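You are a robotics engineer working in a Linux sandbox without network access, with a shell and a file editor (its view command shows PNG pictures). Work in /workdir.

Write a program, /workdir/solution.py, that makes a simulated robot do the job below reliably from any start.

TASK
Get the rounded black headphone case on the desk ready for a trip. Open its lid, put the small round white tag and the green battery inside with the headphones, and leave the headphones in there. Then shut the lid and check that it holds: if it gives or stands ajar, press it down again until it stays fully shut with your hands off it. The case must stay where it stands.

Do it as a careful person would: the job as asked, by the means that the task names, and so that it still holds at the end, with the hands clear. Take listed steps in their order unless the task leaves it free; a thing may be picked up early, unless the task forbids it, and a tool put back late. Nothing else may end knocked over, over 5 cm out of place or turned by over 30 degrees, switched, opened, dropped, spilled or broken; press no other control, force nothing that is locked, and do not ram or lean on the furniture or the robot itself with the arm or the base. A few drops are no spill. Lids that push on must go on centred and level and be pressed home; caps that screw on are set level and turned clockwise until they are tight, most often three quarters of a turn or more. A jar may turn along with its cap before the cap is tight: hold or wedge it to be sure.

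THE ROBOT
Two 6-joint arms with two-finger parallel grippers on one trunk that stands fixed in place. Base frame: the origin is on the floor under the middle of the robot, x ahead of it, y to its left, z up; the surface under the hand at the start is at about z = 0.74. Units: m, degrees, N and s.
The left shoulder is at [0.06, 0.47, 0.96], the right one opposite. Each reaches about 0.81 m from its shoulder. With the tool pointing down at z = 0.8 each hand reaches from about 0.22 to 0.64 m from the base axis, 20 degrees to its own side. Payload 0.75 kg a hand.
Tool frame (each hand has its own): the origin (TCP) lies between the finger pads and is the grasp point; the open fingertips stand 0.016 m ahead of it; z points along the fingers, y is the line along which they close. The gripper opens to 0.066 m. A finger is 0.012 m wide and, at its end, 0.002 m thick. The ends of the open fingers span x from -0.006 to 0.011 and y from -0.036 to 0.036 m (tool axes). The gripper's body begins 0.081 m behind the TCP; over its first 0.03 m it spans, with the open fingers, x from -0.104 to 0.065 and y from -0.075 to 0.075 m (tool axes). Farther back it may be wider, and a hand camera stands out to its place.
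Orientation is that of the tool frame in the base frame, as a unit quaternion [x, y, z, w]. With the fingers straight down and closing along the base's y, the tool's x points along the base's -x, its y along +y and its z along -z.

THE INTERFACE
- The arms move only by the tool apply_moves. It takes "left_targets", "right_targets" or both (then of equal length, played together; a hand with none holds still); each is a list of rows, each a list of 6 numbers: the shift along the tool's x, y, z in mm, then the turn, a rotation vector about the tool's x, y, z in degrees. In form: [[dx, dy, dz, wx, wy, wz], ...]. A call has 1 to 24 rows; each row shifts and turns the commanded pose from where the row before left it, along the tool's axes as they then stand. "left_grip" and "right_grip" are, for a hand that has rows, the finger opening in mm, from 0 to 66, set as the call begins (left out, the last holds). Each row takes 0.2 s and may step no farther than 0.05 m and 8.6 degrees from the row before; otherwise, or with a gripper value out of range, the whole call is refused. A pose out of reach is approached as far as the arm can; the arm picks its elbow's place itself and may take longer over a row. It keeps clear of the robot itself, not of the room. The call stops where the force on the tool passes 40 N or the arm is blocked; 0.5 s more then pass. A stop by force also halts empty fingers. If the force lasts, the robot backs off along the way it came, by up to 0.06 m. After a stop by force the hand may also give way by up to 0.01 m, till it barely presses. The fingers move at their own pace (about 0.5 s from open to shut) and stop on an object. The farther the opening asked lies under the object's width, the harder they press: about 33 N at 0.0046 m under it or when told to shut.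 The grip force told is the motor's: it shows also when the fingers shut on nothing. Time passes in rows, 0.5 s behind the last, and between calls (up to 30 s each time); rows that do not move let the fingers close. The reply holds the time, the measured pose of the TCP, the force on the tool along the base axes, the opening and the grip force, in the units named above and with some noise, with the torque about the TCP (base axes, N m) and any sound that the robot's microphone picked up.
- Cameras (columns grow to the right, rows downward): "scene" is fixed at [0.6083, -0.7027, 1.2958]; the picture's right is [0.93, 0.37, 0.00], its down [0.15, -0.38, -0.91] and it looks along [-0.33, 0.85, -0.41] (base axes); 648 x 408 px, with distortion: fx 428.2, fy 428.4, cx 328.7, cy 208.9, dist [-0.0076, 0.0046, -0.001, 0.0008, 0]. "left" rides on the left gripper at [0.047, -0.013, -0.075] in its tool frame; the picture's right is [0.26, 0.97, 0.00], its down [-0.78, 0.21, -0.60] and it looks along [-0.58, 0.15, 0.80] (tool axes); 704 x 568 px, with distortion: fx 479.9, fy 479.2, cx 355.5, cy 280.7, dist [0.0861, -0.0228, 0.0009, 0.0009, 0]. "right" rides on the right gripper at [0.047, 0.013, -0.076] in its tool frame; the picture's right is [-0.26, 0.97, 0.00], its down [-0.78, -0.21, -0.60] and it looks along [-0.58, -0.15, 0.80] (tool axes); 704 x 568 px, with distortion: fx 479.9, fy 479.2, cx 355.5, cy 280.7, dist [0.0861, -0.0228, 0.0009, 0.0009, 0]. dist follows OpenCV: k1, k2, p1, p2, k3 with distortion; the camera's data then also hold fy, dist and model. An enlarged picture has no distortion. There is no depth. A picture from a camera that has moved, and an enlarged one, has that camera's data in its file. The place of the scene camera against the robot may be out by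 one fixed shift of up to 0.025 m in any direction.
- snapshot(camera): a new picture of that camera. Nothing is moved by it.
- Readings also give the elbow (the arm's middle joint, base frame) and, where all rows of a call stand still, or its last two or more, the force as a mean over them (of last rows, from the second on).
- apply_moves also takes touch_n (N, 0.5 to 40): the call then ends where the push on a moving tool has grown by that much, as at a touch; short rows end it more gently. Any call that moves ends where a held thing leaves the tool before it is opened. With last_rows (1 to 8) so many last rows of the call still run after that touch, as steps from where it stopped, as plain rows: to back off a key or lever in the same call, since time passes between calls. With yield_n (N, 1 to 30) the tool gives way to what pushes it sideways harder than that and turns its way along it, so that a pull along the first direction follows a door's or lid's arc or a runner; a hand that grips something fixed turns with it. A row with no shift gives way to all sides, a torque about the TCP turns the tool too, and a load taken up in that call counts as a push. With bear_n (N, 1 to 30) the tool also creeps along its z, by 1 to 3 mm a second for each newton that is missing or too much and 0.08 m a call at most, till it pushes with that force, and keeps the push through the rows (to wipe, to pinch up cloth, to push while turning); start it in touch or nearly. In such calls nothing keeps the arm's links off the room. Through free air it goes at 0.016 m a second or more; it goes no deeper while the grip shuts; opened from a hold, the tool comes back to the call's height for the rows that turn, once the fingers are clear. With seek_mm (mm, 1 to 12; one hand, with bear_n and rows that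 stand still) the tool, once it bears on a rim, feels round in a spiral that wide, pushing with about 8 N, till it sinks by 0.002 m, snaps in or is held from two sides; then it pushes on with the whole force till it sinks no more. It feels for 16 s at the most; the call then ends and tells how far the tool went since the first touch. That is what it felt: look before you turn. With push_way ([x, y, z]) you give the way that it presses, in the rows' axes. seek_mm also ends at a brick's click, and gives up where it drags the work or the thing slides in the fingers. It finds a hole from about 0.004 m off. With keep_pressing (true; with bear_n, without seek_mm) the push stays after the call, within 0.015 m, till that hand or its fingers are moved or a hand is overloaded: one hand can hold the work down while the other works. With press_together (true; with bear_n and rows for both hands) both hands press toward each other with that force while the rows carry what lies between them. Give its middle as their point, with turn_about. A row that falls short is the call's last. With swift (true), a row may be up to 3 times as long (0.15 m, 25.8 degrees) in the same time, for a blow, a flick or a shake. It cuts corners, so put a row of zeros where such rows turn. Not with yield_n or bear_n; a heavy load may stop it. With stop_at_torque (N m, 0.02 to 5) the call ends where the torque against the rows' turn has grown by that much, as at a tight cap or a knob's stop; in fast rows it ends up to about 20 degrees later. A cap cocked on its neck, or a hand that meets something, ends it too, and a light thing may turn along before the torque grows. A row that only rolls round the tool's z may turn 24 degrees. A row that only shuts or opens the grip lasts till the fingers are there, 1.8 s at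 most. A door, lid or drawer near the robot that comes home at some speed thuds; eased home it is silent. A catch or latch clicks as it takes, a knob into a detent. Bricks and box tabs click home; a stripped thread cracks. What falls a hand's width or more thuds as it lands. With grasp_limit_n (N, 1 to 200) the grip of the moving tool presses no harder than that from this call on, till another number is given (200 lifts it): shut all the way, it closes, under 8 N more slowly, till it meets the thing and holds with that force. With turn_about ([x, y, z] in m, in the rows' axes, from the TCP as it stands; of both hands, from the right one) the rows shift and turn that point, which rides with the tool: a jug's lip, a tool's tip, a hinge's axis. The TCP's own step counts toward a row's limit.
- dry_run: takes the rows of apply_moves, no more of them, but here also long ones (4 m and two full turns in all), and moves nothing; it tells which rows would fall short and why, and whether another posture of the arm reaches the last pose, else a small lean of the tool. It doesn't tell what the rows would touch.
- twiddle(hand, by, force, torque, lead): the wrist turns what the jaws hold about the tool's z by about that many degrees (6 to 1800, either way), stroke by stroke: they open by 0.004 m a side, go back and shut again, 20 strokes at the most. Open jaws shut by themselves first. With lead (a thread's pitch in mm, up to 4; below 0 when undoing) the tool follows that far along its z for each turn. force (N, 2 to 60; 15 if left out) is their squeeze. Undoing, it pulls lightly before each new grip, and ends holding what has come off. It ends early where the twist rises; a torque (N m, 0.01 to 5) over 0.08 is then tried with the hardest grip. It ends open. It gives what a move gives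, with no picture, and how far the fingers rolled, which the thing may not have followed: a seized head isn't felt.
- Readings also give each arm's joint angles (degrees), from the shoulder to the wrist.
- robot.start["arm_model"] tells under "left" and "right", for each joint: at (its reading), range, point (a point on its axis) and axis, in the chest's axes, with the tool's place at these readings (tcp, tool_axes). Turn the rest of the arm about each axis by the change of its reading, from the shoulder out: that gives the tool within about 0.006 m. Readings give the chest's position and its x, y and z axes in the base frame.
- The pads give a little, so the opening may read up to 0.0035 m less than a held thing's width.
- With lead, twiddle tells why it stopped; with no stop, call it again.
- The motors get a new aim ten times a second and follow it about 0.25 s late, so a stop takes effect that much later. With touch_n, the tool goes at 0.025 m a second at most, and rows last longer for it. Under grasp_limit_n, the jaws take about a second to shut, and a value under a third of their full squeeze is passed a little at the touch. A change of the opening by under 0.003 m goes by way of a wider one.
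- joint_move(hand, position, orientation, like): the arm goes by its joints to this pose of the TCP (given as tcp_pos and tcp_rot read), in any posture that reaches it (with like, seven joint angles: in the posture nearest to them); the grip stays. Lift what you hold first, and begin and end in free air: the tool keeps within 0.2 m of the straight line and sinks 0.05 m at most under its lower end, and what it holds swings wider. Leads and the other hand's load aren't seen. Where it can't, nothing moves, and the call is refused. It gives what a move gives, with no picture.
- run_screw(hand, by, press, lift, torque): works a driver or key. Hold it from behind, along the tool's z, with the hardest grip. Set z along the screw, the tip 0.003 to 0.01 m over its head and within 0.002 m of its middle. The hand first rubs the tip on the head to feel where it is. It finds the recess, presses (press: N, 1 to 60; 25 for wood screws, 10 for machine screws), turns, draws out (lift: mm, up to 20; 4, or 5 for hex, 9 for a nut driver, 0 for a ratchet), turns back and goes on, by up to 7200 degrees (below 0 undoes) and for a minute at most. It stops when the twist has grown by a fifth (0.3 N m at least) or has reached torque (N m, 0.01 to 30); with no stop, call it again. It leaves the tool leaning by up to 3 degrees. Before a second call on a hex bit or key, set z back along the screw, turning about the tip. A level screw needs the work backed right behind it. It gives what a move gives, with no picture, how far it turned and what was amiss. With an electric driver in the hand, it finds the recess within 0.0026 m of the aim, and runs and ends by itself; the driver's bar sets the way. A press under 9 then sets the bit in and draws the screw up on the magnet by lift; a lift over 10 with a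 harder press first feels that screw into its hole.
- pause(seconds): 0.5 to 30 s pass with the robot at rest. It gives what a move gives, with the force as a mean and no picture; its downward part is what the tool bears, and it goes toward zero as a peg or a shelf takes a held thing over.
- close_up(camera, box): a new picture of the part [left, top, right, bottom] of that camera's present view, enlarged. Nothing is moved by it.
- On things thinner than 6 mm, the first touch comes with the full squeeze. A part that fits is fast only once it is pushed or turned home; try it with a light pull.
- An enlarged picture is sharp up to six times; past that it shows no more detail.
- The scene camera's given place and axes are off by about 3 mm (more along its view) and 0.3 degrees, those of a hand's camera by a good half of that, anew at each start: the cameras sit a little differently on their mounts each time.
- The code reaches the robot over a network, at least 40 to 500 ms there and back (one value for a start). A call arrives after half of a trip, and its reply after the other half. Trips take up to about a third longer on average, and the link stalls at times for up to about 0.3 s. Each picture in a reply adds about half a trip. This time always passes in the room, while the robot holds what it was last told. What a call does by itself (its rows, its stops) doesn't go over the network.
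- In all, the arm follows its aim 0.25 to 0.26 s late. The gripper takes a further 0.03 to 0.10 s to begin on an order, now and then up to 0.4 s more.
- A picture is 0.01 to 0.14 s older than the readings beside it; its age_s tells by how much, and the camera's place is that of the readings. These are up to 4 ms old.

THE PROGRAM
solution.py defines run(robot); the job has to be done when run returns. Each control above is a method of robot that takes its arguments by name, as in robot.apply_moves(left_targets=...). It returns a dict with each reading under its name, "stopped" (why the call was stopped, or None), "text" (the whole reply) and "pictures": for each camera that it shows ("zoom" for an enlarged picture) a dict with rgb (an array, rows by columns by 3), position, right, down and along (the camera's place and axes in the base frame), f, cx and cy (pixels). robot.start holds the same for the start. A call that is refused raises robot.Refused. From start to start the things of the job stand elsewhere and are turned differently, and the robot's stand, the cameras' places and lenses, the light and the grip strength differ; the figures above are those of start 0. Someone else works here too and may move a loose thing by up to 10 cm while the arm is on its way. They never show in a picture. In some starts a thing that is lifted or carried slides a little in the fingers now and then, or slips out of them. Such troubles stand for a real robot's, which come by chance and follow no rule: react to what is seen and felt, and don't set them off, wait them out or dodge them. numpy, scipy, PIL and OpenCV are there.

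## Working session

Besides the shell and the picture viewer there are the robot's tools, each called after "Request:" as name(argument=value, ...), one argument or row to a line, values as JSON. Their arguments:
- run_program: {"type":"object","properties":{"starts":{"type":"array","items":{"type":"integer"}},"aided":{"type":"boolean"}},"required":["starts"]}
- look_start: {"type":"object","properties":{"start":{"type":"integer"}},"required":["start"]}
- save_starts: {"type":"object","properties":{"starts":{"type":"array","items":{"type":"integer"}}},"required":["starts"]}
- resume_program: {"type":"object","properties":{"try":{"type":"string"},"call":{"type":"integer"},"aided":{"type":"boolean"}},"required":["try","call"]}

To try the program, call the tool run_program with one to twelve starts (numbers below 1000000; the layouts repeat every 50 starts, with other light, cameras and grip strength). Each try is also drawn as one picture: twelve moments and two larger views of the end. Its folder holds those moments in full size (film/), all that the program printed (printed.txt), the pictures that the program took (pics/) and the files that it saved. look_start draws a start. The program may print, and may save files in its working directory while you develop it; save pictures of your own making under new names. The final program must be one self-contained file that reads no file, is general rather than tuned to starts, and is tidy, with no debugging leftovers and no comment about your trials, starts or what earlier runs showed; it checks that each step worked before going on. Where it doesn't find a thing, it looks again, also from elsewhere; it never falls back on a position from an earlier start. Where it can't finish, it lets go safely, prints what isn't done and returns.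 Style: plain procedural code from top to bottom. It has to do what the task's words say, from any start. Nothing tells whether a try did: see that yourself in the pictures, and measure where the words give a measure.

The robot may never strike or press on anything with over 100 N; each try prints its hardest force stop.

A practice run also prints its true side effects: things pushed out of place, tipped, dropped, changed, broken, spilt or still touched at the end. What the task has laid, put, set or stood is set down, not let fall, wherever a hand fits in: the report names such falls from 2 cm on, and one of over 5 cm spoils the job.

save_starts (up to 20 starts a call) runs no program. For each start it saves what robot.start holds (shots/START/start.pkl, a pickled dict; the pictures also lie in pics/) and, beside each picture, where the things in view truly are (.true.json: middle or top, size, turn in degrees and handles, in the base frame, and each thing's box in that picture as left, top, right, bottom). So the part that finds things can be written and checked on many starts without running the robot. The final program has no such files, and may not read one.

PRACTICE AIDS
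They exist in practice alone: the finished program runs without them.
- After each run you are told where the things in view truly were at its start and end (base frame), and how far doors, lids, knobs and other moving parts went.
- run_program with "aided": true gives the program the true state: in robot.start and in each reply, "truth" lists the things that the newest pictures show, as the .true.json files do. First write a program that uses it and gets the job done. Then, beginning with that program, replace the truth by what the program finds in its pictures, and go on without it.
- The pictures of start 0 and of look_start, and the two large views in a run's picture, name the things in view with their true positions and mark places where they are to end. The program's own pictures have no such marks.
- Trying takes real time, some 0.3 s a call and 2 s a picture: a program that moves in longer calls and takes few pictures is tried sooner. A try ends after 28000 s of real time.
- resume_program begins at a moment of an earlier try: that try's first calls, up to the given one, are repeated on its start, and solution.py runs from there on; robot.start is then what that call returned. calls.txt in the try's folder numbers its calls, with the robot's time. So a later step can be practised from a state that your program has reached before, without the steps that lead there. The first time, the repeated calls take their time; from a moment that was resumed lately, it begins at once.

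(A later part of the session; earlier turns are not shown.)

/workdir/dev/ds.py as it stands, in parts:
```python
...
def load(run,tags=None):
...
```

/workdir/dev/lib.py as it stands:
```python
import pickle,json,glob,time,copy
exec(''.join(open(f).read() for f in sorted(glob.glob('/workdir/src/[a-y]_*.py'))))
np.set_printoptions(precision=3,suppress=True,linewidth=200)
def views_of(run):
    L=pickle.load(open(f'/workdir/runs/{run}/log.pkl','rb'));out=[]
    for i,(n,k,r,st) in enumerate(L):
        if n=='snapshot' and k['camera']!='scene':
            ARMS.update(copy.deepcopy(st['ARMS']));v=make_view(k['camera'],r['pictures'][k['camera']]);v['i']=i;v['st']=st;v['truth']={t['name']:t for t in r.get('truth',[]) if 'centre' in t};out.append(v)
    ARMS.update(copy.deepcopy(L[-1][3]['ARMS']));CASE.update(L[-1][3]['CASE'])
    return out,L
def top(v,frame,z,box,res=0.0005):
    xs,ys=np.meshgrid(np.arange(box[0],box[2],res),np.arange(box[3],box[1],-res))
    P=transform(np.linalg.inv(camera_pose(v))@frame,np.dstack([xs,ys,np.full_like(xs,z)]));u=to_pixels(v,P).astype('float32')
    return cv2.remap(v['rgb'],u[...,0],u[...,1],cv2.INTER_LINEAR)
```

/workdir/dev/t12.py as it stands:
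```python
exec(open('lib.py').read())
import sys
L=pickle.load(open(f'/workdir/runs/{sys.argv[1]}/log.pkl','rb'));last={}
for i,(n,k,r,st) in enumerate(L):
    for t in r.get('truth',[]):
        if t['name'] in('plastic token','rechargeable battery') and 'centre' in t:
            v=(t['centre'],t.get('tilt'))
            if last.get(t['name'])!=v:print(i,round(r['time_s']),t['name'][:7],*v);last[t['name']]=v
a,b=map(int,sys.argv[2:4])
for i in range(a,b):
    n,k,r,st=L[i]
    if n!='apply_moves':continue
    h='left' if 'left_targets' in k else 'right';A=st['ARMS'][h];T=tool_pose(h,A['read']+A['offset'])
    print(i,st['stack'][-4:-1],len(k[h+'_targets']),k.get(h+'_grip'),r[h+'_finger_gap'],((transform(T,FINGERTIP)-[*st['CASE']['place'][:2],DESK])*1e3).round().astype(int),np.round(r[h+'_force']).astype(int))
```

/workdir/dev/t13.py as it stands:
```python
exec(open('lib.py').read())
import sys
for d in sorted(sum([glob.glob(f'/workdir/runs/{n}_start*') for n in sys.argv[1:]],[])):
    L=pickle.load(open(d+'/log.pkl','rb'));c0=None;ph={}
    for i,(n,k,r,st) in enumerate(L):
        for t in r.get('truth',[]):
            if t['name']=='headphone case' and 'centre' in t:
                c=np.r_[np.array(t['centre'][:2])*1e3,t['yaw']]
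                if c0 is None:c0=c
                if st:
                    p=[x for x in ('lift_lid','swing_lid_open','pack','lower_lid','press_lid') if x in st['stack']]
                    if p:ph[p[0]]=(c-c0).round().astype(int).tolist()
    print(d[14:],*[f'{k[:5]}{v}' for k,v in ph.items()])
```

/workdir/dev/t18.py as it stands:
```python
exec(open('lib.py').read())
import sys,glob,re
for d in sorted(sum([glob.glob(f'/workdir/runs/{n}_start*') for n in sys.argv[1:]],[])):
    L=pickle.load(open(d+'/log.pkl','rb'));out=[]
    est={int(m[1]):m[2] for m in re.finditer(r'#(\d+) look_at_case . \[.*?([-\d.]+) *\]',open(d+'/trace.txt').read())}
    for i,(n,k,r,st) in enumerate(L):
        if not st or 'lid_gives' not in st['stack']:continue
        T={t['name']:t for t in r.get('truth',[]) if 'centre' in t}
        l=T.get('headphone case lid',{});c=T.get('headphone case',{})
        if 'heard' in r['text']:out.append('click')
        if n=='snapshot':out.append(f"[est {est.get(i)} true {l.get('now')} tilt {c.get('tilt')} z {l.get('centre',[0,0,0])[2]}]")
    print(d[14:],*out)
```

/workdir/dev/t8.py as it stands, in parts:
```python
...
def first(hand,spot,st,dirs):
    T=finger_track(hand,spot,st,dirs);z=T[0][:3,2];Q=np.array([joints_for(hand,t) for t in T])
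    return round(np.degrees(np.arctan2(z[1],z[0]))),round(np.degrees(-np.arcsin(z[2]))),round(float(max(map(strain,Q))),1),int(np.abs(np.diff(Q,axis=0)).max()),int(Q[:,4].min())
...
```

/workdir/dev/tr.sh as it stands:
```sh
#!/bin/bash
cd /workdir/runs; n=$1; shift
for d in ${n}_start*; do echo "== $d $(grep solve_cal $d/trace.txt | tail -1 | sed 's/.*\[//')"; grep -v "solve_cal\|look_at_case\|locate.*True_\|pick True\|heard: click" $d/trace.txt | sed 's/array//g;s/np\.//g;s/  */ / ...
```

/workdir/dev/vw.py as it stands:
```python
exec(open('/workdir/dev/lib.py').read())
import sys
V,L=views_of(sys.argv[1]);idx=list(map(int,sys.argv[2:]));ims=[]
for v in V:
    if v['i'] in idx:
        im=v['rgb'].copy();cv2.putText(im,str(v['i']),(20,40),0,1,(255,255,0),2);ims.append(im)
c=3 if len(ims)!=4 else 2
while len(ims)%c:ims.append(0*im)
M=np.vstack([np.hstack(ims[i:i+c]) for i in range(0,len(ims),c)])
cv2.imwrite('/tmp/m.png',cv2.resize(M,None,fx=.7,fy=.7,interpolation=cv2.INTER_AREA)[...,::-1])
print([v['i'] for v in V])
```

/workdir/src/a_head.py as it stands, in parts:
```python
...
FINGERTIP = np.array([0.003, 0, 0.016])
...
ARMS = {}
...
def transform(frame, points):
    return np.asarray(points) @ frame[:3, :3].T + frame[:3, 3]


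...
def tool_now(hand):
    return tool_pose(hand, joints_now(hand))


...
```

Request:
run_program(
  starts=[62,63,66,67,70,71,72,73,74,75,76,77],
  aided=true,
)

```text
start 62: the program ran to its end; ended at 370 s after 183 calls; force stops 0; side effects: none; picture: runs/027_start62/film.png
truly, at the start (base frame, m): headphone case lid middle [0.561, -0.03, 0.816], turned to -0.0 degrees (shut 0.0, open 115.0); plastic token middle [0.321, 0.033, 0.742], turned -131.0 degrees; rechargeable battery middle [0.402, -0.115, 0.747], turned -120.0 degrees
truly, at the end (base frame, m): headphone case lid middle [0.566, -0.029, 0.816], turned to -0.0 degrees (shut 0.0, open 115.0); laptop trackpad middle [0.412, 0.4, 0.751], slid to -0.0 (shut 0.0, open 0.001); laptop lid middle [0.49, 0.405, 0.805], turned to 24.4 degrees (shut 0.0, open 130.0); drum power switch middle [0.371, -0.569, 0.797], slid to 0.0 (shut 0.0, open 0.016); laptop space bar middle [0.48, 0.404, 0.751], slid to -0.0 (shut 0.0, open 0.001); computer mouse middle [0.452, -0.466, 0.76], turned -89.0 degrees; left mouse button middle [0.479, -0.452, 0.768], slid to -0.0 (shut 0.0, open 0.001); laptop middle [0.478, 0.404, 0.746], turned 8.0 degrees; mouse wheel middle [0.484, -0.465, 0.763], turned to -0.0 degrees (shut 0.0, open 360.0); right mouse button middle [0.48, -0.482, 0.767], slid to -0.0 (shut 0.0, open 0.001); laptop enter key middle [0.525, 0.287, 0.751], slid to -0.0 (shut 0.0, open 0.001); drum voice button middle [0.361, -0.613, 0.791], slid to -0.0 (shut 0.0, open 0.002); drum reverb knob middle [0.513, -0.538, 0.804], turned to 90.0 degrees (shut 0.0, open 270.0); snare decay knob middle [0.456, -0.599, 0.798], turned to 150.0 degrees (shut 0.0, open 270.0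); drum load button middle [0.36, -0.64, 0.788], slid to -0.0 (shut 0.0, open 0.002); drum fill button middle [0.388, -0.642, 0.788], slid to -0.0 (shut 0.0, open 0.002)
truly, parts that move: headphone case lid turns from 0 (shut) to 115 (open) degrees: -0 at the start, -0 to 115 on the way, -0 at the end; laptop trackpad slides from 0 (shut) to 1 (open) mm: -0 at the start, -0 to -0 on the way, -0 at the end; laptop lid turns from 0 (shut) to 130 (open) degrees: 24.4 at the start, 24.4 to 24.4 on the way, 24.4 at the end; laptop space bar slides from 0 (shut) to 1 (open) mm: -0 at the start, -0 to -0 on the way, -0 at the end; laptop enter key slides from 0 (shut) to 1 (open) mm: -0 at the start, -0 to -0 on the way, -0 at the end; curved monitor turns from -3 (shut) to 14 (open) degrees: 0 at the start, 0 to 0 on the way, 0 at the end; laptop power key slides from 0 (shut) to 1 (open) mm: -0 at the start, -0 to -0 on the way, -0 at the end; left mouse button slides from 0 (shut) to 1 (open) mm: -0 at the start, -0 to -0 on the way, -0 at the end
The tag and the battery are packed and the lid is shut.

start 63: the program ran to its end; ended at 354 s after 175 calls; force stops 0; side effects: none; picture: runs/027_start63/film.png
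truly, at the start (base frame, m): headphone case lid middle [0.511, -0.081, 0.816], turned to -0.0 degrees (shut 0.0, open 115.0); plastic token middle [0.314, -0.092, 0.742], turned 124.0 degrees; rechargeable battery middle [0.387, -0.111, 0.747], turned -46.0 degrees; curved monitor middle [0.715, -0.021, 1.043], turned to 0.0 degrees (shut -3.0, open 14.0); headphone case middle [0.51, -0.08, 0.763], turned 0.0 degrees; laptop enter key middle [0.475, 0.237, 0.751], slid to -0.0 (shut 0.0, open 0.001)
truly, at the end (base frame, m): headphone case lid middle [0.51, -0.078, 0.816], turned to -0.0 degrees (shut 0.0, open 115.0); laptop lid middle [0.44, 0.355, 0.805], turned to 24.4 degrees (shut 0.0, open 130.0); laptop trackpad middle [0.362, 0.35, 0.751], slid to -0.0 (shut 0.0, open 0.001); laptop middle [0.428, 0.354, 0.746], turned 8.0 degrees; drum volume knob middle [0.331, -0.586, 0.804], turned to 180.0 degrees (shut 0.0, open 270.0); laptop enter key middle [0.475, 0.237, 0.751], slid to -0.0 (shut 0.0, open 0.001); left mouse button middle [0.429, -0.502, 0.768], slid to -0.0 (shut 0.0, open 0.001); computer mouse middle [0.402, -0.516, 0.76], turned -89.0 degrees; drum power switch middle [0.321, -0.619, 0.797], slid to 0.0 (shut 0.0, open 0.016); kick tune knob middle [0.379, -0.622, 0.8], turned to 135.0 degrees (shut 0.0, open 270.0); drum reverb knob middle [0.463, -0.588, 0.804], turned to 90.0 degrees (shut 0.0, open 270.0); kick decay knob middle [0.377, -0.648, 0.798], turned to 150.0 degrees (shut 0.0, open 270.0)
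truly, parts that move: headphone case lid turns from 0 (shut) to 115 (open) degrees: -0 at the start, -0 to 115 on the way, -0 at the end; curved monitor turns from -3 (shut) to 14 (open) degrees: 0 at the start, 0 to 0 on the way, 0 at the end; laptop enter key slides from 0 (shut) to 1 (open) mm: -0 at the start, -0 to -0 on the way, -0 at the end; laptop lid turns from 0 (shut) to 130 (open) degrees: 24.4 at the start, 24.4 to 24.4 on the way, 24.4 at the end; laptop trackpad slides from 0 (shut) to 1 (open) mm: -0 at the start, -0 to -0 on the way, -0 at the end; left mouse button slides from 0 (shut) to 1 (open) mm: -0 at the start, -0 to -0 on the way, -0 at the end; mouse wheel turns from 0 (shut) to 360 (open) degrees: -0 at the start, -0 to -0 on the way, -0 at the end; monitor input button slides from 0 (shut) to 2 (open) mm: -0 at the start, -0 to -0 on the way, -0 at the end
The tag and the battery are packed and the lid is shut.

start 66: the program ran to its end; ended at 392 s after 203 calls; force stops 0; side effects: none; picture: runs/027_start66/film.png
truly, at the start (base frame, m): headphone case lid middle [0.511, -0.03, 0.816], turned to -0.0 degrees (shut 0.0, open 115.0); plastic token middle [0.38, -0.008, 0.742], turned -3.0 degrees; rechargeable battery middle [0.311, -0.125, 0.747], turned -11.0 degrees; headphone case middle [0.51, -0.03, 0.763], turned 0.0 degrees; curved monitor middle [0.715, 0.03, 1.043], turned to 0.0 degrees (shut -3.0, open 14.0)
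truly, at the end (base frame, m): headphone case lid middle [0.514, -0.03, 0.816], turned to -0.0 degrees (shut 0.0, open 115.0); laptop lid middle [0.44, 0.405, 0.805], turned to 24.4 degrees (shut 0.0, open 130.0); laptop trackpad middle [0.362, 0.4, 0.751], slid to -0.0 (shut 0.0, open 0.001); drum volume knob middle [0.332, -0.536, 0.804], turned to 180.0 degrees (shut 0.0, open 270.0); laptop middle [0.428, 0.404, 0.746], turned 8.0 degrees; left mouse button middle [0.429, -0.452, 0.768], slid to -0.0 (shut 0.0, open 0.001); computer mouse middle [0.402, -0.466, 0.76], turned -89.0 degrees; laptop enter key middle [0.475, 0.287, 0.751], slid to -0.0 (shut 0.0, open 0.001); drum power switch middle [0.321, -0.569, 0.797], slid to 0.0 (shut 0.0, open 0.016); mouse wheel middle [0.434, -0.465, 0.763], turned to -0.0 degrees (shut 0.0, open 360.0); right mouse button middle [0.43, -0.482, 0.767], slid to -0.0 (shut 0.0, open 0.001); kick tune knob middle [0.379, -0.572, 0.8], turned to 135.0 degrees (shut 0.0, open 270.0); kick decay knob middle [0.378, -0.598, 0.798], turned to 150.0 degrees (shut 0.0, open 270.0); drum voice button middle [0.311, -0.613, 0.791], slid to -0.0 (shut 0.0, open 0.002); drum mute button middle [0.339, -0.614, 0.791], slid to -0.0 (shut 0.0, open 0.002); drum delay knob middle [0.501, -0.541, 0.804], turned to 90.0 degrees (shut 0.0, open 270.0)
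truly, parts that move: headphone case lid turns from 0 (shut) to 115 (open) degrees: -0 at the start, -0 to 115 on the way, -0 at the end; curved monitor turns from -3 (shut) to 14 (open) degrees: 0 at the start, 0 to 0 on the way, 0 at the end; laptop lid turns from 0 (shut) to 130 (open) degrees: 24.4 at the start, 24.4 to 24.4 on the way, 24.4 at the end; laptop trackpad slides from 0 (shut) to 1 (open) mm: -0 at the start, -0 to -0 on the way, -0 at the end; laptop enter key slides from 0 (shut) to 1 (open) mm: -0 at the start, -0 to -0 on the way, -0 at the end; left mouse button slides from 0 (shut) to 1 (open) mm: -0 at the start, -0 to -0 on the way, -0 at the end; laptop power key slides from 0 (shut) to 1 (open) mm: -0 at the start, -0 to -0 on the way, -0 at the end; laptop space bar slides from 0 (shut) to 1 (open) mm: -0 at the start, -0 to -0 on the way, -0 at the end
The tag and the battery are packed and the lid is shut.

start 67: the program ran to its end; ended at 422 s after 228 calls; force stops 0; side effects: none; picture: runs/027_start67/film.png
truly, at the start (base frame, m): headphone case lid middle [0.561, -0.081, 0.816], turned to -0.0 degrees (shut 0.0, open 115.0); plastic token middle [0.44, 0.124, 0.742], turned -88.0 degrees; rechargeable battery middle [0.358, -0.097, 0.747], turned 172.0 degrees; headphone case middle [0.56, -0.08, 0.763], turned 0.0 degrees; laptop lid middle [0.49, 0.355, 0.805], turned to 24.4 degrees (shut 0.0, open 130.0)
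truly, at the end (base frame, m): headphone case lid middle [0.561, -0.076, 0.816], turned to -0.0 degrees (shut 0.0, open 115.0); laptop lid middle [0.49, 0.355, 0.805], turned to 24.4 degrees (shut 0.0, open 130.0); laptop trackpad middle [0.412, 0.35, 0.751], slid to -0.0 (shut 0.0, open 0.001); laptop middle [0.478, 0.354, 0.746], turned 8.0 degrees; drum volume knob middle [0.381, -0.586, 0.804], turned to 180.0 degrees (shut 0.0, open 270.0); left mouse button middle [0.479, -0.502, 0.768], slid to -0.0 (shut 0.0, open 0.001); computer mouse middle [0.452, -0.516, 0.76], turned -89.0 degrees; laptop enter key middle [0.525, 0.237, 0.751], slid to -0.0 (shut 0.0, open 0.001); drum power switch middle [0.371, -0.619, 0.797], slid to 0.0 (shut 0.0, open 0.016); mouse wheel middle [0.484, -0.516, 0.763], turned to -0.0 degrees (shut 0.0, open 360.0); right mouse button middle [0.479, -0.532, 0.767], slid to -0.0 (shut 0.0, open 0.001)
truly, parts that move: headphone case lid turns from 0 (shut) to 115 (open) degrees: -0 at the start, -0 to 115 on the way, -0 at the end; laptop lid turns from 0 (shut) to 130 (open) degrees: 24.4 at the start, 24.4 to 24.4 on the way, 24.4 at the end; laptop trackpad slides from 0 (shut) to 1 (open) mm: -0 at the start, -0 to -0 on the way, -0 at the end; laptop enter key slides from 0 (shut) to 1 (open) mm: -0 at the start, -0 to -0 on the way, -0 at the end; curved monitor turns from -3 (shut) to 14 (open) degrees: 0 at the start, 0 to 0 on the way, 0 at the end; left mouse button slides from 0 (shut) to 1 (open) mm: -0 at the start, -0 to -0 on the way, -0 at the end; laptop space bar slides from 0 (shut) to 1 (open) mm: -0 at the start, -0 to -0 on the way, -0 at the end; interface line knob turns from 0 (shut) to 270 (open) degrees: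 100 at the start, 100 to 100 on the way, 100 at the end
The tag and the battery are packed and the lid is shut.

start 70: the program ran to its end; ended at 360 s after 177 calls; force stops 0; side effects: none; picture: runs/027_start70/film.png
truly, at the start (base frame, m): headphone case lid middle [0.511, -0.081, 0.816], turned to -0.0 degrees (shut 0.0, open 115.0); plastic token middle [0.355, -0.073, 0.742], turned 126.0 degrees; rechargeable battery middle [0.311, -0.125, 0.747], turned 179.0 degrees; headphone case middle [0.51, -0.08, 0.763], turned 0.0 degrees; laptop enter key middle [0.475, 0.237, 0.751], slid to -0.0 (shut 0.0, open 0.001); laptop lid middle [0.44, 0.355, 0.805], turned to 24.4 degrees (shut 0.0, open 130.0); curved monitor middle [0.715, -0.021, 1.043], turned to 0.0 degrees (shut -3.0, open 14.0)
truly, at the end (base frame, m): headphone case lid middle [0.514, -0.081, 0.816], turned to -0.0 degrees (shut 0.0, open 115.0); laptop lid middle [0.44, 0.355, 0.805], turned to 24.4 degrees (shut 0.0, open 130.0); laptop trackpad middle [0.362, 0.35, 0.751], slid to -0.0 (shut 0.0, open 0.001); laptop space bar middle [0.43, 0.354, 0.751], slid to -0.0 (shut 0.0, open 0.001); laptop middle [0.428, 0.354, 0.746], turned 8.0 degrees; drum volume knob middle [0.331, -0.586, 0.804], turned to 180.0 degrees (shut 0.0, open 270.0); laptop enter key middle [0.475, 0.237, 0.751], slid to -0.0 (shut 0.0, open 0.001); left mouse button middle [0.429, -0.502, 0.768], slid to -0.0 (shut 0.0, open 0.001); computer mouse middle [0.402, -0.516, 0.76], turned -89.0 degrees; drum power switch middle [0.321, -0.619, 0.797], slid to 0.0 (shut 0.0, open 0.016); kick tune knob middle [0.379, -0.622, 0.8], turned to 135.0 degrees (shut 0.0, open 270.0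); drum reverb knob middle [0.463, -0.588, 0.804], turned to 90.0 degrees (shut 0.0, open 270.0); kick decay knob middle [0.377, -0.648, 0.798], turned to 150.0 degrees (shut 0.0, open 270.0)
truly, parts that move: headphone case lid turns from 0 (shut) to 115 (open) degrees: -0 at the start, -0 to 115 on the way, -0 at the end; laptop enter key slides from 0 (shut) to 1 (open) mm: -0 at the start, -0 to -0 on the way, -0 at the end; laptop lid turns from 0 (shut) to 130 (open) degrees: 24.4 at the start, 24.4 to 24.4 on the way, 24.4 at the end; curved monitor turns from -3 (shut) to 14 (open) degrees: 0 at the start, 0 to 0 on the way, 0 at the end; laptop trackpad slides from 0 (shut) to 1 (open) mm: -0 at the start, -0 to -0 on the way, -0 at the end; laptop space bar slides from 0 (shut) to 1 (open) mm: -0 at the start, -0 to -0 on the way, -0 at the end; left mouse button slides from 0 (shut) to 1 (open) mm: -0 at the start, -0 to -0 on the way, -0 at the end; laptop power key slides from 0 (shut) to 1 (open) mm: -0 at the start, -0 to -0 on the way, -0 at the end
The tag and the battery are packed and the lid is shut.

start 71: the program ran to its end; ended at 545 s after 306 calls; force stops 1, the hardest at 40 N; side effects: none; picture: runs/027_start71/film.png
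truly, at the start (base frame, m): headphone case lid middle [0.511, -0.031, 0.816], turned to -0.0 degrees (shut 0.0, open 115.0); plastic token middle [0.38, 0.159, 0.742], turned 64.0 degrees; rechargeable battery middle [0.278, -0.043, 0.747], turned -142.0 degrees; headphone case middle [0.51, -0.03, 0.763], turned 0.0 degrees; laptop enter key middle [0.475, 0.287, 0.751], slid to -0.0 (shut 0.0, open 0.001)
truly, at the end (base frame, m): headphone case lid middle [0.513, -0.023, 0.816], turned to -0.0 degrees (shut 0.0, open 115.0); laptop lid middle [0.44, 0.405, 0.805], turned to 24.4 degrees (shut 0.0, open 130.0); laptop trackpad middle [0.362, 0.4, 0.751], slid to -0.0 (shut 0.0, open 0.001); drum volume knob middle [0.331, -0.536, 0.804], turned to 180.0 degrees (shut 0.0, open 270.0); laptop middle [0.428, 0.404, 0.746], turned 8.0 degrees; left mouse button middle [0.429, -0.452, 0.768], slid to -0.0 (shut 0.0, open 0.001); computer mouse middle [0.402, -0.466, 0.76], turned -89.0 degrees; drum power switch middle [0.321, -0.569, 0.797], slid to 0.0 (shut 0.0, open 0.016); laptop enter key middle [0.475, 0.287, 0.751], slid to -0.0 (shut 0.0, open 0.001); mouse wheel middle [0.434, -0.466, 0.763], turned to -0.0 degrees (shut 0.0, open 360.0); right mouse button middle [0.43, -0.482, 0.767], slid to -0.0 (shut 0.0, open 0.001); kick tune knob middle [0.379, -0.572, 0.8], turned to 135.0 degrees (shut 0.0, open 270.0); kick decay knob middle [0.377, -0.598, 0.798], turned to 150.0 degrees (shut 0.0, open 270.0); drum voice button middle [0.311, -0.613, 0.791], slid to -0.0 (shut 0.0, open 0.002); drum mute button middle [0.339, -0.615, 0.791], slid to -0.0 (shut 0.0, open 0.002); kick pan knob middle [0.376, -0.623, 0.796], turned to 135.0 degrees (shut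 0.0, open 270.0)
truly, parts that move: headphone case lid turns from 0 (shut) to 115 (open) degrees: -0 at the start, -0 to 115 on the way, -0 at the end; laptop enter key slides from 0 (shut) to 1 (open) mm: -0 at the start, -0 to -0 on the way, -0 at the end; laptop lid turns from 0 (shut) to 130 (open) degrees: 24.4 at the start, 24.4 to 24.4 on the way, 24.4 at the end; laptop trackpad slides from 0 (shut) to 1 (open) mm: -0 at the start, -0 to -0 on the way, -0 at the end; curved monitor turns from -3 (shut) to 14 (open) degrees: 0 at the start, 0 to 0 on the way, 0 at the end; laptop power key slides from 0 (shut) to 1 (open) mm: -0 at the start, -0 to -0 on the way, -0 at the end; interface line knob turns from 0 (shut) to 270 (open) degrees: 100 at the start, 100 to 100 on the way, 100 at the end; phantom power switch slides from 0 (shut) to 12 (open) mm: -0 at the start, -0 to -0 on the way, -0 at the end
The tag and the battery are packed and the lid is shut.

start 72: the program ran to its end; ended at 387 s after 186 calls; force stops 0; side effects: none; picture: runs/027_start72/film.png
truly, at the start (base frame, m): headphone case lid middle [0.511, -0.03, 0.816], turned to -0.0 degrees (shut 0.0, open 115.0); plastic token middle [0.329, -0.047, 0.742], turned 87.0 degrees; rechargeable battery middle [0.346, -0.201, 0.747], turned 41.0 degrees; headphone case middle [0.51, -0.03, 0.763], turned 0.0 degrees; curved monitor middle [0.715, 0.03, 1.043], turned to 0.0 degrees (shut -3.0, open 14.0)
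truly, at the end (base frame, m): headphone case lid middle [0.513, -0.033, 0.816], turned to -0.0 degrees (shut 0.0, open 115.0); laptop lid middle [0.44, 0.405, 0.805], turned to 24.4 degrees (shut 0.0, open 130.0); laptop trackpad middle [0.362, 0.4, 0.751], slid to -0.0 (shut 0.0, open 0.001); drum volume knob middle [0.332, -0.536, 0.804], turned to 180.0 degrees (shut 0.0, open 270.0); left mouse button middle [0.429, -0.452, 0.768], slid to -0.0 (shut 0.0, open 0.001); laptop space bar middle [0.43, 0.404, 0.751], slid to -0.0 (shut 0.0, open 0.001); computer mouse middle [0.402, -0.466, 0.76], turned -89.0 degrees; drum power switch middle [0.321, -0.569, 0.797], slid to 0.0 (shut 0.0, open 0.016); laptop middle [0.428, 0.404, 0.746], turned 8.0 degrees; mouse wheel middle [0.434, -0.465, 0.763], turned to -0.0 degrees (shut 0.0, open 360.0); right mouse button middle [0.43, -0.482, 0.767], slid to -0.0 (shut 0.0, open 0.001); kick tune knob middle [0.379, -0.572, 0.8], turned to 135.0 degrees (shut 0.0, open 270.0); kick decay knob middle [0.378, -0.598, 0.798], turned to 150.0 degrees (shut 0.0, open 270.0); drum voice button middle [0.311, -0.613, 0.791], slid to -0.0 (shut 0.0, open 0.002); drum mute button middle [0.339, -0.614, 0.791], slid to -0.0 (shut 0.0, open 0.002); drum delay knob middle [0.501, -0.541, 0.804], turned to 90.0 degrees (shut 0.0, open 270.0)
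truly, parts that move: headphone case lid turns from 0 (shut) to 115 (open) degrees: -0 at the start, -0 to 115 on the way, -0 at the end; curved monitor turns from -3 (shut) to 14 (open) degrees: 0 at the start, 0 to 0 on the way, 0 at the end; laptop lid turns from 0 (shut) to 130 (open) degrees: 24.4 at the start, 24.4 to 24.4 on the way, 24.4 at the end; laptop trackpad slides from 0 (shut) to 1 (open) mm: -0 at the start, -0 to -0 on the way, -0 at the end; laptop space bar slides from 0 (shut) to 1 (open) mm: -0 at the start, -0 to -0 on the way, -0 at the end; laptop enter key slides from 0 (shut) to 1 (open) mm: -0 at the start, -0 to -0 on the way, -0 at the end; left mouse button slides from 0 (shut) to 1 (open) mm: -0 at the start, -0 to -0 on the way, -0 at the end; monitor input button slides from 0 (shut) to 2 (open) mm: -0 at the start, -0 to -0 on the way, -0 at the end
The tag and the battery are packed and the lid is shut.

start 73: the program ran to its end; ended at 361 s after 186 calls; force stops 0; side effects: none; picture: runs/027_start73/film.png
truly, at the start (base frame, m): headphone case lid middle [0.511, -0.03, 0.816], turned to -0.0 degrees (shut 0.0, open 115.0); plastic token middle [0.342, -0.013, 0.742], turned -81.0 degrees; rechargeable battery middle [0.365, -0.115, 0.747], turned 86.0 degrees; headphone case middle [0.51, -0.03, 0.763], turned 0.0 degrees; left mouse button middle [0.429, -0.452, 0.768], slid to -0.0 (shut 0.0, open 0.001)
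truly, at the end (base frame, m): headphone case lid middle [0.51, -0.026, 0.816], turned to -0.0 degrees (shut 0.0, open 115.0); laptop lid middle [0.44, 0.405, 0.805], turned to 24.4 degrees (shut 0.0, open 130.0); laptop trackpad middle [0.362, 0.4, 0.751], slid to -0.0 (shut 0.0, open 0.001); drum volume knob middle [0.332, -0.536, 0.804], turned to 180.0 degrees (shut 0.0, open 270.0); laptop space bar middle [0.43, 0.404, 0.751], slid to -0.0 (shut 0.0, open 0.001); left mouse button middle [0.429, -0.452, 0.768], slid to -0.0 (shut 0.0, open 0.001); laptop middle [0.428, 0.404, 0.746], turned 8.0 degrees; computer mouse middle [0.402, -0.466, 0.76], turned -89.0 degrees; drum power switch middle [0.321, -0.569, 0.797], slid to 0.0 (shut 0.0, open 0.016); mouse wheel middle [0.434, -0.465, 0.763], turned to -0.0 degrees (shut 0.0, open 360.0); laptop enter key middle [0.475, 0.287, 0.751], slid to -0.0 (shut 0.0, open 0.001); right mouse button middle [0.43, -0.482, 0.767], slid to -0.0 (shut 0.0, open 0.001); kick tune knob middle [0.379, -0.572, 0.8], turned to 135.0 degrees (shut 0.0, open 270.0); kick decay knob middle [0.378, -0.598, 0.798], turned to 150.0 degrees (shut 0.0, open 270.0); laptop power key middle [0.531, 0.281, 0.751], slid to -0.0 (shut 0.0, open 0.001); drum mute button middle [0.339, -0.614, 0.791], slid to -0.0 (shut 0.0, open 0.002)
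truly, parts that move: headphone case lid turns from 0 (shut) to 115 (open) degrees: -0 at the start, -0 to 115 on the way, -0 at the end; left mouse button slides from 0 (shut) to 1 (open) mm: -0 at the start, -0 to -0 on the way, -0 at the end; laptop lid turns from 0 (shut) to 130 (open) degrees: 24.4 at the start, 24.4 to 24.4 on the way, 24.4 at the end; laptop trackpad slides from 0 (shut) to 1 (open) mm: -0 at the start, -0 to -0 on the way, -0 at the end; laptop space bar slides from 0 (shut) to 1 (open) mm: -0 at the start, -0 to -0 on the way, -0 at the end; laptop enter key slides from 0 (shut) to 1 (open) mm: -0 at the start, -0 to -0 on the way, -0 at the end; laptop power key slides from 0 (shut) to 1 (open) mm: -0 at the start, -0 to -0 on the way, -0 at the end; curved monitor turns from -3 (shut) to 14 (open) degrees: 0 at the start, 0 to 0 on the way, 0 at the end
The tag and the battery are packed and the lid is shut.

start 74: the program ran to its end; ended at 330 s after 171 calls; force stops 0; side effects: none; picture: runs/027_start74/film.png
truly, at the start (base frame, m): headphone case lid middle [0.511, -0.031, 0.816], turned to -0.0 degrees (shut 0.0, open 115.0); plastic token middle [0.367, 0.065, 0.742], turned -30.0 degrees; rechargeable battery middle [0.316, -0.02, 0.747], turned 122.0 degrees; headphone case middle [0.51, -0.03, 0.763], turned 0.0 degrees; laptop enter key middle [0.475, 0.287, 0.751], slid to -0.0 (shut 0.0, open 0.001)
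truly, at the end (base frame, m): headphone case lid middle [0.513, -0.03, 0.816], turned to -0.0 degrees (shut 0.0, open 115.0); laptop lid middle [0.44, 0.405, 0.805], turned to 24.4 degrees (shut 0.0, open 130.0); laptop trackpad middle [0.362, 0.4, 0.751], slid to -0.0 (shut 0.0, open 0.001); drum volume knob middle [0.331, -0.536, 0.804], turned to 180.0 degrees (shut 0.0, open 270.0); laptop space bar middle [0.43, 0.404, 0.751], slid to -0.0 (shut 0.0, open 0.001); laptop middle [0.428, 0.404, 0.746], turned 8.0 degrees; left mouse button middle [0.429, -0.452, 0.768], slid to -0.0 (shut 0.0, open 0.001); laptop enter key middle [0.475, 0.287, 0.751], slid to -0.0 (shut 0.0, open 0.001); computer mouse middle [0.402, -0.466, 0.76], turned -89.0 degrees; drum power switch middle [0.321, -0.569, 0.797], slid to 0.0 (shut 0.0, open 0.016); mouse wheel middle [0.434, -0.466, 0.763], turned to -0.0 degrees (shut 0.0, open 360.0); right mouse button middle [0.43, -0.482, 0.767], slid to -0.0 (shut 0.0, open 0.001); kick tune knob middle [0.379, -0.572, 0.8], turned to 135.0 degrees (shut 0.0, open 270.0); kick decay knob middle [0.377, -0.598, 0.798], turned to 150.0 degrees (shut 0.0, open 270.0); drum mute button middle [0.339, -0.615, 0.791], slid to -0.0 (shut 0.0, open 0.002); drum delay knob middle [0.5, -0.541, 0.804], turned to 90.0 degrees (shut 0.0, open 270.0)
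truly, parts that move: headphone case lid turns from 0 (shut) to 115 (open) degrees: -0 at the start, -0 to 115 on the way, -0 at the end; laptop enter key slides from 0 (shut) to 1 (open) mm: -0 at the start, -0 to -0 on the way, -0 at the end; laptop lid turns from 0 (shut) to 130 (open) degrees: 24.4 at the start, 24.4 to 24.4 on the way, 24.4 at the end; laptop trackpad slides from 0 (shut) to 1 (open) mm: -0 at the start, -0 to -0 on the way, -0 at the end; laptop space bar slides from 0 (shut) to 1 (open) mm: -0 at the start, -0 to -0 on the way, -0 at the end; curved monitor turns from -3 (shut) to 14 (open) degrees: 0 at the start, 0 to 0 on the way, 0 at the end; left mouse button slides from 0 (shut) to 1 (open) mm: -0 at the start, -0 to -0 on the way, -0 at the end; laptop power key slides from 0 (shut) to 1 (open) mm: -0 at the start, -0 to -0 on the way, -0 at the end
The tag and the battery are packed and the lid is shut.

start 75: the program ran to its end; ended at 454 s after 206 calls; force stops 0; side effects: none; picture: runs/027_start75/film.png
truly, at the start (base frame, m): headphone case lid middle [0.561, -0.08, 0.816], turned to -0.0 degrees (shut 0.0, open 115.0); plastic token middle [0.333, 0.081, 0.742], turned -45.0 degrees; rechargeable battery middle [0.46, -0.278, 0.747], turned 164.0 degrees
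truly, at the end (base frame, m): headphone case lid middle [0.564, -0.078, 0.816], turned to -0.0 degrees (shut 0.0, open 115.0); laptop lid middle [0.49, 0.355, 0.805], turned to 24.4 degrees (shut 0.0, open 130.0); laptop trackpad middle [0.412, 0.35, 0.751], slid to -0.0 (shut 0.0, open 0.001); laptop middle [0.478, 0.354, 0.746], turned 8.0 degrees; drum volume knob middle [0.382, -0.586, 0.804], turned to 180.0 degrees (shut 0.0, open 270.0); left mouse button middle [0.479, -0.502, 0.768], slid to -0.0 (shut 0.0, open 0.001); computer mouse middle [0.452, -0.516, 0.76], turned -89.0 degrees; laptop enter key middle [0.525, 0.237, 0.751], slid to -0.0 (shut 0.0, open 0.001); drum power switch middle [0.371, -0.619, 0.797], slid to 0.0 (shut 0.0, open 0.016); mouse wheel middle [0.484, -0.515, 0.763], turned to -0.0 degrees (shut 0.0, open 360.0); right mouse button middle [0.48, -0.532, 0.767], slid to -0.0 (shut 0.0, open 0.001)
truly, parts that move: headphone case lid turns from 0 (shut) to 115 (open) degrees: -0 at the start, -0 to 115 on the way, -0 at the end; laptop lid turns from 0 (shut) to 130 (open) degrees: 24.4 at the start, 24.4 to 24.4 on the way, 24.4 at the end; laptop trackpad slides from 0 (shut) to 1 (open) mm: -0 at the start, -0 to -0 on the way, -0 at the end; laptop enter key slides from 0 (shut) to 1 (open) mm: -0 at the start, -0 to -0 on the way, -0 at the end; curved monitor turns from -3 (shut) to 14 (open) degrees: 0 at the start, 0 to 0 on the way, 0 at the end; laptop space bar slides from 0 (shut) to 1 (open) mm: -0 at the start, -0 to -0 on the way, -0 at the end; left mouse button slides from 0 (shut) to 1 (open) mm: -0 at the start, -0 to -0 on the way, -0 at the end; interface line knob turns from 0 (shut) to 270 (open) degrees: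 100 at the start, 100 to 100 on the way, 100 at the end
The tag and the battery are packed and the lid is shut.

start 76: the program ran to its end; ended at 337 s after 177 calls; force stops 0; side effects: none; picture: runs/027_start76/film.png
truly, at the start (base frame, m): headphone case lid middle [0.511, -0.03, 0.816], turned to -0.0 degrees (shut 0.0, open 115.0); plastic token middle [0.328, 0.183, 0.742], turned -163.0 degrees; rechargeable battery middle [0.368, -0.221, 0.747], turned 105.0 degrees
truly, at the end (base frame, m): headphone case lid middle [0.514, -0.026, 0.816], turned to -0.0 degrees (shut 0.0, open 115.0); laptop lid middle [0.44, 0.405, 0.805], turned to 24.4 degrees (shut 0.0, open 130.0); laptop trackpad middle [0.362, 0.4, 0.751], slid to -0.0 (shut 0.0, open 0.001); drum volume knob middle [0.332, -0.536, 0.804], turned to 180.0 degrees (shut 0.0, open 270.0); left mouse button middle [0.429, -0.452, 0.768], slid to -0.0 (shut 0.0, open 0.001); computer mouse middle [0.402, -0.466, 0.76], turned -89.0 degrees; laptop middle [0.428, 0.404, 0.746], turned 8.0 degrees; drum power switch middle [0.321, -0.569, 0.797], slid to 0.0 (shut 0.0, open 0.016); mouse wheel middle [0.434, -0.465, 0.763], turned to -0.0 degrees (shut 0.0, open 360.0); right mouse button middle [0.43, -0.482, 0.767], slid to -0.0 (shut 0.0, open 0.001); laptop enter key middle [0.475, 0.287, 0.751], slid to -0.0 (shut 0.0, open 0.001); kick tune knob middle [0.379, -0.572, 0.8], turned to 135.0 degrees (shut 0.0, open 270.0); kick decay knob middle [0.378, -0.598, 0.798], turned to 150.0 degrees (shut 0.0, open 270.0); drum mute button middle [0.339, -0.614, 0.791], slid to -0.0 (shut 0.0, open 0.002); kick pan knob middle [0.376, -0.623, 0.796], turned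 to 135.0 degrees (shut 0.0, open 270.0); mouse pad middle [0.47, -0.504, 0.741], turned -93.0 degrees
truly, parts that move: headphone case lid turns from 0 (shut) to 115 (open) degrees: -0 at the start, -0 to 115 on the way, -0 at the end; laptop lid turns from 0 (shut) to 130 (open) degrees: 24.4 at the start, 24.4 to 24.4 on the way, 24.4 at the end; laptop trackpad slides from 0 (shut) to 1 (open) mm: -0 at the start, -0 to -0 on the way, -0 at the end; laptop enter key slides from 0 (shut) to 1 (open) mm: -0 at the start, -0 to -0 on the way, -0 at the end; curved monitor turns from -3 (shut) to 14 (open) degrees: 0 at the start, 0 to 0 on the way, 0 at the end; left mouse button slides from 0 (shut) to 1 (open) mm: -0 at the start, -0 to -0 on the way, -0 at the end; monitor input button slides from 0 (shut) to 2 (open) mm: -0 at the start, -0 to -0 on the way, -0 at the end; laptop power key slides from 0 (shut) to 1 (open) mm: -0 at the start, -0 to -0 on the way, -0 at the end
The tag and the battery are packed and the lid is shut.

start 77: the program ran to its end; ended at 380 s after 201 calls; force stops 0; side effects: none; picture: runs/027_start77/film.png
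truly, at the start (base frame, m): headphone case lid middle [0.511, -0.081, 0.816], turned to -0.0 degrees (shut 0.0, open 115.0); plastic token middle [0.349, 0.13, 0.742], turned 89.0 degrees; rechargeable battery middle [0.281, -0.089, 0.747], turned -99.0 degrees; headphone case middle [0.51, -0.08, 0.763], turned 0.0 degrees; laptop enter key middle [0.475, 0.237, 0.751], slid to -0.0 (shut 0.0, open 0.001); laptop lid middle [0.44, 0.355, 0.805], turned to 24.4 degrees (shut 0.0, open 130.0); curved monitor middle [0.715, -0.021, 1.043], turned to 0.0 degrees (shut -3.0, open 14.0)
truly, at the end (base frame, m): headphone case lid middle [0.512, -0.077, 0.816], turned to -0.0 degrees (shut 0.0, open 115.0); laptop lid middle [0.44, 0.355, 0.805], turned to 24.4 degrees (shut 0.0, open 130.0); laptop trackpad middle [0.362, 0.35, 0.751], slid to -0.0 (shut 0.0, open 0.001); laptop middle [0.428, 0.354, 0.746], turned 8.0 degrees; laptop enter key middle [0.475, 0.237, 0.751], slid to -0.0 (shut 0.0, open 0.001); drum volume knob middle [0.331, -0.586, 0.804], turned to 180.0 degrees (shut 0.0, open 270.0); left mouse button middle [0.429, -0.502, 0.768], slid to -0.0 (shut 0.0, open 0.001); computer mouse middle [0.402, -0.516, 0.76], turned -89.0 degrees; drum swing knob middle [0.387, -0.583, 0.804], turned to 90.0 degrees (shut 0.0, open 270.0); kick tune knob middle [0.379, -0.622, 0.8], turned to 135.0 degrees (shut 0.0, open 270.0); drum reverb knob middle [0.463, -0.588, 0.804], turned to 90.0 degrees (shut 0.0, open 270.0); kick decay knob middle [0.377, -0.648, 0.798], turned to 150.0 degrees (shut 0.0, open 270.0); snare decay knob middle [0.406, -0.649, 0.798], turned to 150.0 degrees (shut 0.0, open 270.0); mouse pad middle [0.47, -0.554, 0.741],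 turned -93.0 degrees
truly, parts that move: headphone case lid turns from 0 (shut) to 115 (open) degrees: -0 at the start, -0 to 115 on the way, -0 at the end; laptop enter key slides from 0 (shut) to 1 (open) mm: -0 at the start, -0 to -0 on the way, -0 at the end; laptop lid turns from 0 (shut) to 130 (open) degrees: 24.4 at the start, 24.4 to 24.4 on the way, 24.4 at the end; curved monitor turns from -3 (shut) to 14 (open) degrees: 0 at the start, 0 to 0 on the way, 0 at the end; laptop trackpad slides from 0 (shut) to 1 (open) mm: -0 at the start, -0 to -0 on the way, -0 at the end; left mouse button slides from 0 (shut) to 1 (open) mm: -0 at the start, -0 to -0 on the way, -0 at the end; laptop power key slides from 0 (shut) to 1 (open) mm: -0 at the start, -0 to -0 on the way, -0 at the end; laptop space bar slides from 0 (shut) to 1 (open) mm: -0 at the start, -0 to -0 on the way, -0 at the end
The tag and the battery are packed and the lid is shut.
```

```bash
cd /workdir; dev/tr.sh 027 | sed 's/f \[[^]]*\];//g' | grep -A1 "start71\|start67\|start66\|start75" | cut -c1-1600; cd dev; python3 t13.py 027 | sed 's/.*press//' | tr '\n' ' '; python3 t18.py 027 | grep "\] \["; cat > t27.py <<'E'
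# final true places of tag, battery, headphones relative to the case, from the last views with the lid open
import pickle,glob,sys,numpy as np
for d in sorted(glob.glob(f'/workdir/runs/{sys.argv[1]}_start*')):
    L=pickle.load(open(d+'/log.pkl','rb'));T={};first={}
    for n,k,r,st in L:
        t={x['name']:x for x in r.get('truth',[]) if 'centre' in x}
        c=t.get('headphone case')
        for nm in ('plastic token','rechargeable battery','travel headphones'):
            if nm in t and c:
                T[nm]=(((np.array(t[nm]['centre'])-(c['centre'][0],c['centre'][1],0.74))*1e3).round().astype(int).tolist(),t[nm].get('tilt'));first.setdefault(nm,T[nm])
    print(d[-7:],T.get('plastic token'),T.get('rechargeable battery'),'phones',first.get('travel headphones'),T.get('travel headphones'))
E
python3 t27.py 027
```

```text
== 027_start66 509.3 -30.3   0.3]
#32 P tag [-130 21] right 12>30 to [10 39];#32 P bat [-202 -103] right 12>21 to [ 1 29];#68 P tag [-129 23] right 24>33 to [11 41];g253 z0.3;g343 z7.1;#96 carry [ 7, 35], True_;#96 P bat [-201 -102] right 12>22 to [ 3 27];g126 z1.1; [call 112 carry take_across glide stopped in row 8 right hand: the held thing left the tool;#121 locate bat [-158, -101], False_;#121 carry [-158, -101], False_;#121 P bat [-158 -101] right 12>22 to [ 3 28];g13 z0.6;g219 z12.6;g362 z14.2;#158 carry [-4, 23], True_;
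== 027_start67 552.  -77.9  -0.3]
#32 P tag None;#32 P tag [-118 204] left 24>24 to [-182 121];g254 z2.6;g346 z3.8;#59 locate tag [-184, 118], False;#59 carry [-184, 118], False;#59 P tag [-184 118] right 24>24 to [ 4 27];#59 P bat [-204 -16] right 12>22 to [ 3 27];#95 P tag [-185 117] right 24>24 to [ 4 27];g001 z5.0;g448 z4.8;#114 pick False 0.0449;#120 locate tag [-217, 83], False_;#120 carry [-217, 83], False_;#120 P tag [-217 83] right 12>22 to [ 3 26];g253 z4.3;g344 z6.8;#153 carry [-7, 22], True_;#153 P bat [-206 -18] right 12>22 to [ 4 27];g128 z3.2;g217 z11.6;g355 z10.6;#183 carry [-3, 24], True_;
--
== 027_start71 509.6 -31.8   0.4]
#32 P tag None;#32 P tag [-131 188] left 12>12 to [-186 74];g254 z0.3;g342 z-0.3;#70 locate tag [-185, 70], False;#70 carry [-185, 70], False;#70 P tag [-185 70] right 24>33 to [11 41];#70 P bat [-233 -11] right 24>24 to [ 4 29];#106 P tag [-182 67] right 24>33 to [11 41];f None;#121 pick False 0.0451;#127 locate tag [-128, 148], False_;#127 carry [-128, 148], False_;#127 P tag None;#127 P tag [-128 148] left 24>24 to [-186 113]; [call 141 g pick g stopped in row 1 left hand: the force on the tool passed its limit at 40 N the readings are from after the stop;g257 z0.5;g357 z-0.1;#156 locate tag [-184, 105], False_;#156 carry [-184, 105], False_;#156 P tag [-184 105] right 24>33 to [11 41];g257 z1.7;g35 z4.8;#192 carry [ 7, 33], True_;#192 P bat [-228 -15] right 24>24 to [ 5 29];g128 z1.5; [call 213 take_across g travel stopped in row 3 right hand: the held thing left the tool;#213 travel FAILED;#222 locate bat [-226, 4], False_;#222 carry [-226, 4], False_;#222 P bat [-226 4] right 24>24 to [ 5 28];g127 z1.7;g218 z8.1;g361 z7.8;#260 carry [-5, 17], True_;
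--
== 027_start75 554.5 -75.4  -0.2]
#32 P tag [-227 162] right 24>24 to [ 4 27];#32 P bat [-102 -204] right 12>22 to [ 3 28];#68 P tag [-230 161] right 24>24 to [ 4 27];f None;#88 pick False 0.045;#94 locate tag [-187, 101], False_;#94 carry [-187, 101], False_;#94 P tag [-187 101] right 24>24 to [ 4 27];g255 z-0.3;g357 z3.9;#127 carry [-3, 24], True_;#127 P bat [-105 -205] right 12>22 to [ 4 27];g128 z0.8;g216 z9.2;g357 z11.6;#157 carry [-1, 26], True_;
[2, -1, -1] [-2, -1, -1] [1, -1, -1] [-3, 2, -3] [0, -1, -2] [-1, 3, -1] [0, -3, -1] [-2, 1, -1] [0, -1, -1] [1, -1, -2] [1, 3, -2] [-1, 2, 0] start62 ([-5, 22, 6], 0) ([-8, 29, 16], 34) phones ([1, 7, 19], 2) ([2, 7, 18], 3)
start63 ([12, 41, 6], 0) ([-2, 26, 15], 14) phones ([1, 6, 18], 2) ([1, 7, 18], 3)
start66 ([8, 37, 6], 0) ([-2, 26, 16], 17) phones ([1, 7, 19], 3) ([1, 7, 18], 3)
start67 ([0, 21, 6], 0) ([0, 20, 16], 11) phones ([1, 7, 18], 3) ([2, 7, 18], 3)
start70 ([-1, 26, 6], 0) ([-7, 18, 16], 11) phones ([2, 7, 19], 2) ([2, 7, 18], 3)
start71 ([8, 35, 6], 0) ([-8, 15, 14], 26) phones ([1, 7, 18], 2) ([1, 7, 18], 3)
start72 ([13, 38, 6], 0) ([-1, 24, 15], 15) phones ([1, 7, 18], 3) ([1, 7, 18], 3)
start73 ([-2, 24, 6], 0) ([-5, 21, 16], 11) phones ([1, 6, 18], 2) ([1, 7, 18], 3)
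start74 ([-1, 16, 6], 0) ([-5, 19, 16], 11) phones ([1, 7, 18], 3) ([1, 7, 18], 3)
start75 ([3, 25, 6], 0) ([-4, 23, 16], 11) phones ([1, 7, 18], 2) ([1, 7, 18], 3)
start76 ([19, 24, 6], 0) ([-12, 24, 11], 75) phones ([1, 6, 18], 3) ([1, 7, 18], 3)
start77 ([0, 23, 6], 0) ([-6, 21, 16], 11) phones ([1, 7, 18], 2) ([1, 7, 18], 3)
```

```bash
cd /workdir/dev; python3 t12.py 027_start67 95 122 | cut -c1-170 | tail -12; python3 - <<'E'
import pickle
L=pickle.load(open('/workdir/runs/027_start67/log.pkl','rb'))
for i in range(100,115):
    n,k,r,st=L[i];print(i,n,st['stack'][-4:-1],r.get('time_s'),r.get('right_tcp_pos'),r.get('right_finger_gap'),r.get('right_force'))
E
```

```text
175 301 plastic [0.559, -0.054, 0.746] 0
175 301 recharg [0.559, -0.054, 0.756] 11
176 302 plastic [0.558, -0.056, 0.746] 0
176 302 recharg [0.558, -0.056, 0.756] 11
177 303 recharg [0.557, -0.056, 0.756] 11
198 356 plastic [0.557, -0.058, 0.746] 0
198 356 recharg [0.557, -0.058, 0.756] 11
206 377 plastic [0.558, -0.057, 0.746] 0
212 390 plastic [0.557, -0.057, 0.746] 0
213 391 plastic [0.559, -0.057, 0.749] 2
213 391 recharg [0.558, -0.057, 0.758] 9
214 392 recharg [0.559, -0.057, 0.759] 9
100 apply_moves ['g', 'follow_thing', 'take_view'] 189.8 [0.3608, 0.0042, 0.8121] 0.0451 [4.9, 9.4, 0.0]
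101 snapshot ['pick', 'g', 'follow_thing'] None None None None
102 apply_moves ['pick', 'glide', 'drive'] 192.0 [0.3752, 0.0315, 0.7711] 0.0451 [-9.4, -15.1, 4.2]
103 apply_moves ['g', 'pick', 'settle'] 193.0 [0.3749, 0.0327, 0.7709] 0.0451 [7.1, 9.5, -1.7]
104 apply_moves ['g', 'pick', 'settle'] 193.9 [0.3745, 0.0326, 0.7704] 0.0451 [6.3, 11.4, -3.4]
105 apply_moves ['g', 'pick', 'settle'] 194.9 [0.3735, 0.0317, 0.7695] 0.0451 [9.0, 14.4, -4.6]
106 apply_moves ['g', 'pick', 'settle'] 195.9 [0.3758, 0.0301, 0.7695] 0.0451 [2.7, 4.7, -5.4]
107 apply_moves ['g', 'pick', 'settle'] 196.9 [0.3772, 0.0323, 0.7729] 0.0451 [-2.3, -3.1, -7.0]
108 apply_moves ['g', 'follow_thing', 'take_view'] 197.7 [0.3773, 0.0328, 0.7731] 0.0451 [-2.1, -2.3, -6.7]
109 snapshot ['pick', 'g', 'follow_thing'] None None None None
110 apply_moves ['pick', 'glide', 'drive'] 199.6 [0.3822, 0.0425, 0.7649] 0.045 [-14.0, -24.0, 15.2]
111 apply_moves ['g', 'pick', 'ease_off'] 200.4 [0.3824, 0.0429, 0.765] 0.0452 [-7.9, -11.5, 8.5]
112 apply_moves ['pick', 'g', 'grip'] 202.0 [0.3815, 0.0449, 0.7648] 0.0001 [2.4, 5.5, 6.8]
113 apply_moves ['pick', 'g', 'grip'] 203.6 [0.3929, 0.0381, 0.7653] 0.0448 [-1.7, -7.8, 3.1]
114 apply_moves ['pick', 'glide', 'drive'] 205.4 [0.3595, 0.0034, 0.8066] 0.0449 [9.4, 13.7, -7.1]Traceback (most recent call last):
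  File "/workdir/dev/t12.py", line 8, in <module>
    if last.get(t['name'])!=v:print(i,round(r['time_s']),t['name'][:7],*v);last[t['name']]=v
                                            ~^^^^^^^^^^
KeyError: 'time_s'
```

```bash
cd /workdir/dev; python3 - <<'E'
exec(open('/workdir/dev/lib.py').read())
V,L=views_of('027_start67')
last=None
for i in range(93,140):
    n,k,r,st=L[i];t=[x for x in r.get('truth',[]) if x['name']=='plastic token']
    if t and t[0]['centre']!=last: last=t[0]['centre'];print(i,n,st['stack'][-3:-1],last,t[0].get('tilt'),st['THINGS'].get('tag',{}).get('place'))
for i in (109,110,111,112,113):
    ARMS.update(copy.deepcopy(L[i][3]['ARMS']));T=tool_now('right');print(i,transform(T,FINGERTIP),T[:3,1],ARMS['right']['offset'])
E
python3 vw.py 027_start67 101 109 120 >/dev/null; ls ../runs/027_start67/pics | head -0
```

```text
93 apply_moves ['travel', 'drive'] [0.376, 0.038, 0.742] 0 [0.368 0.041 0.742]
112 apply_moves ['g', 'grip'] [0.344, 0.003, 0.742] 0 [0.367 0.043 0.742]
109 [0.367 0.039 0.755] [-0.866  0.5   -0.002] [ 2.027 -0.137  0.298 -4.656  0.79   2.273]
110 [0.367 0.039 0.755] [-0.866  0.5   -0.002] [ 2.027 -0.137  0.298 -4.656  0.79   2.273]
111 [0.371 0.05  0.748] [-0.868  0.497 -0.006] [ 2.027 -0.137  0.298 -4.656  0.79   2.273]
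112 [0.371 0.05  0.747] [-0.868  0.497 -0.006] [ 2.027 -0.137  0.298 -4.656  0.79   2.273]
113 [0.37  0.052 0.747] [-0.87   0.493 -0.006] [ 2.027 -0.137  0.298 -4.656  0.79   2.273]
```

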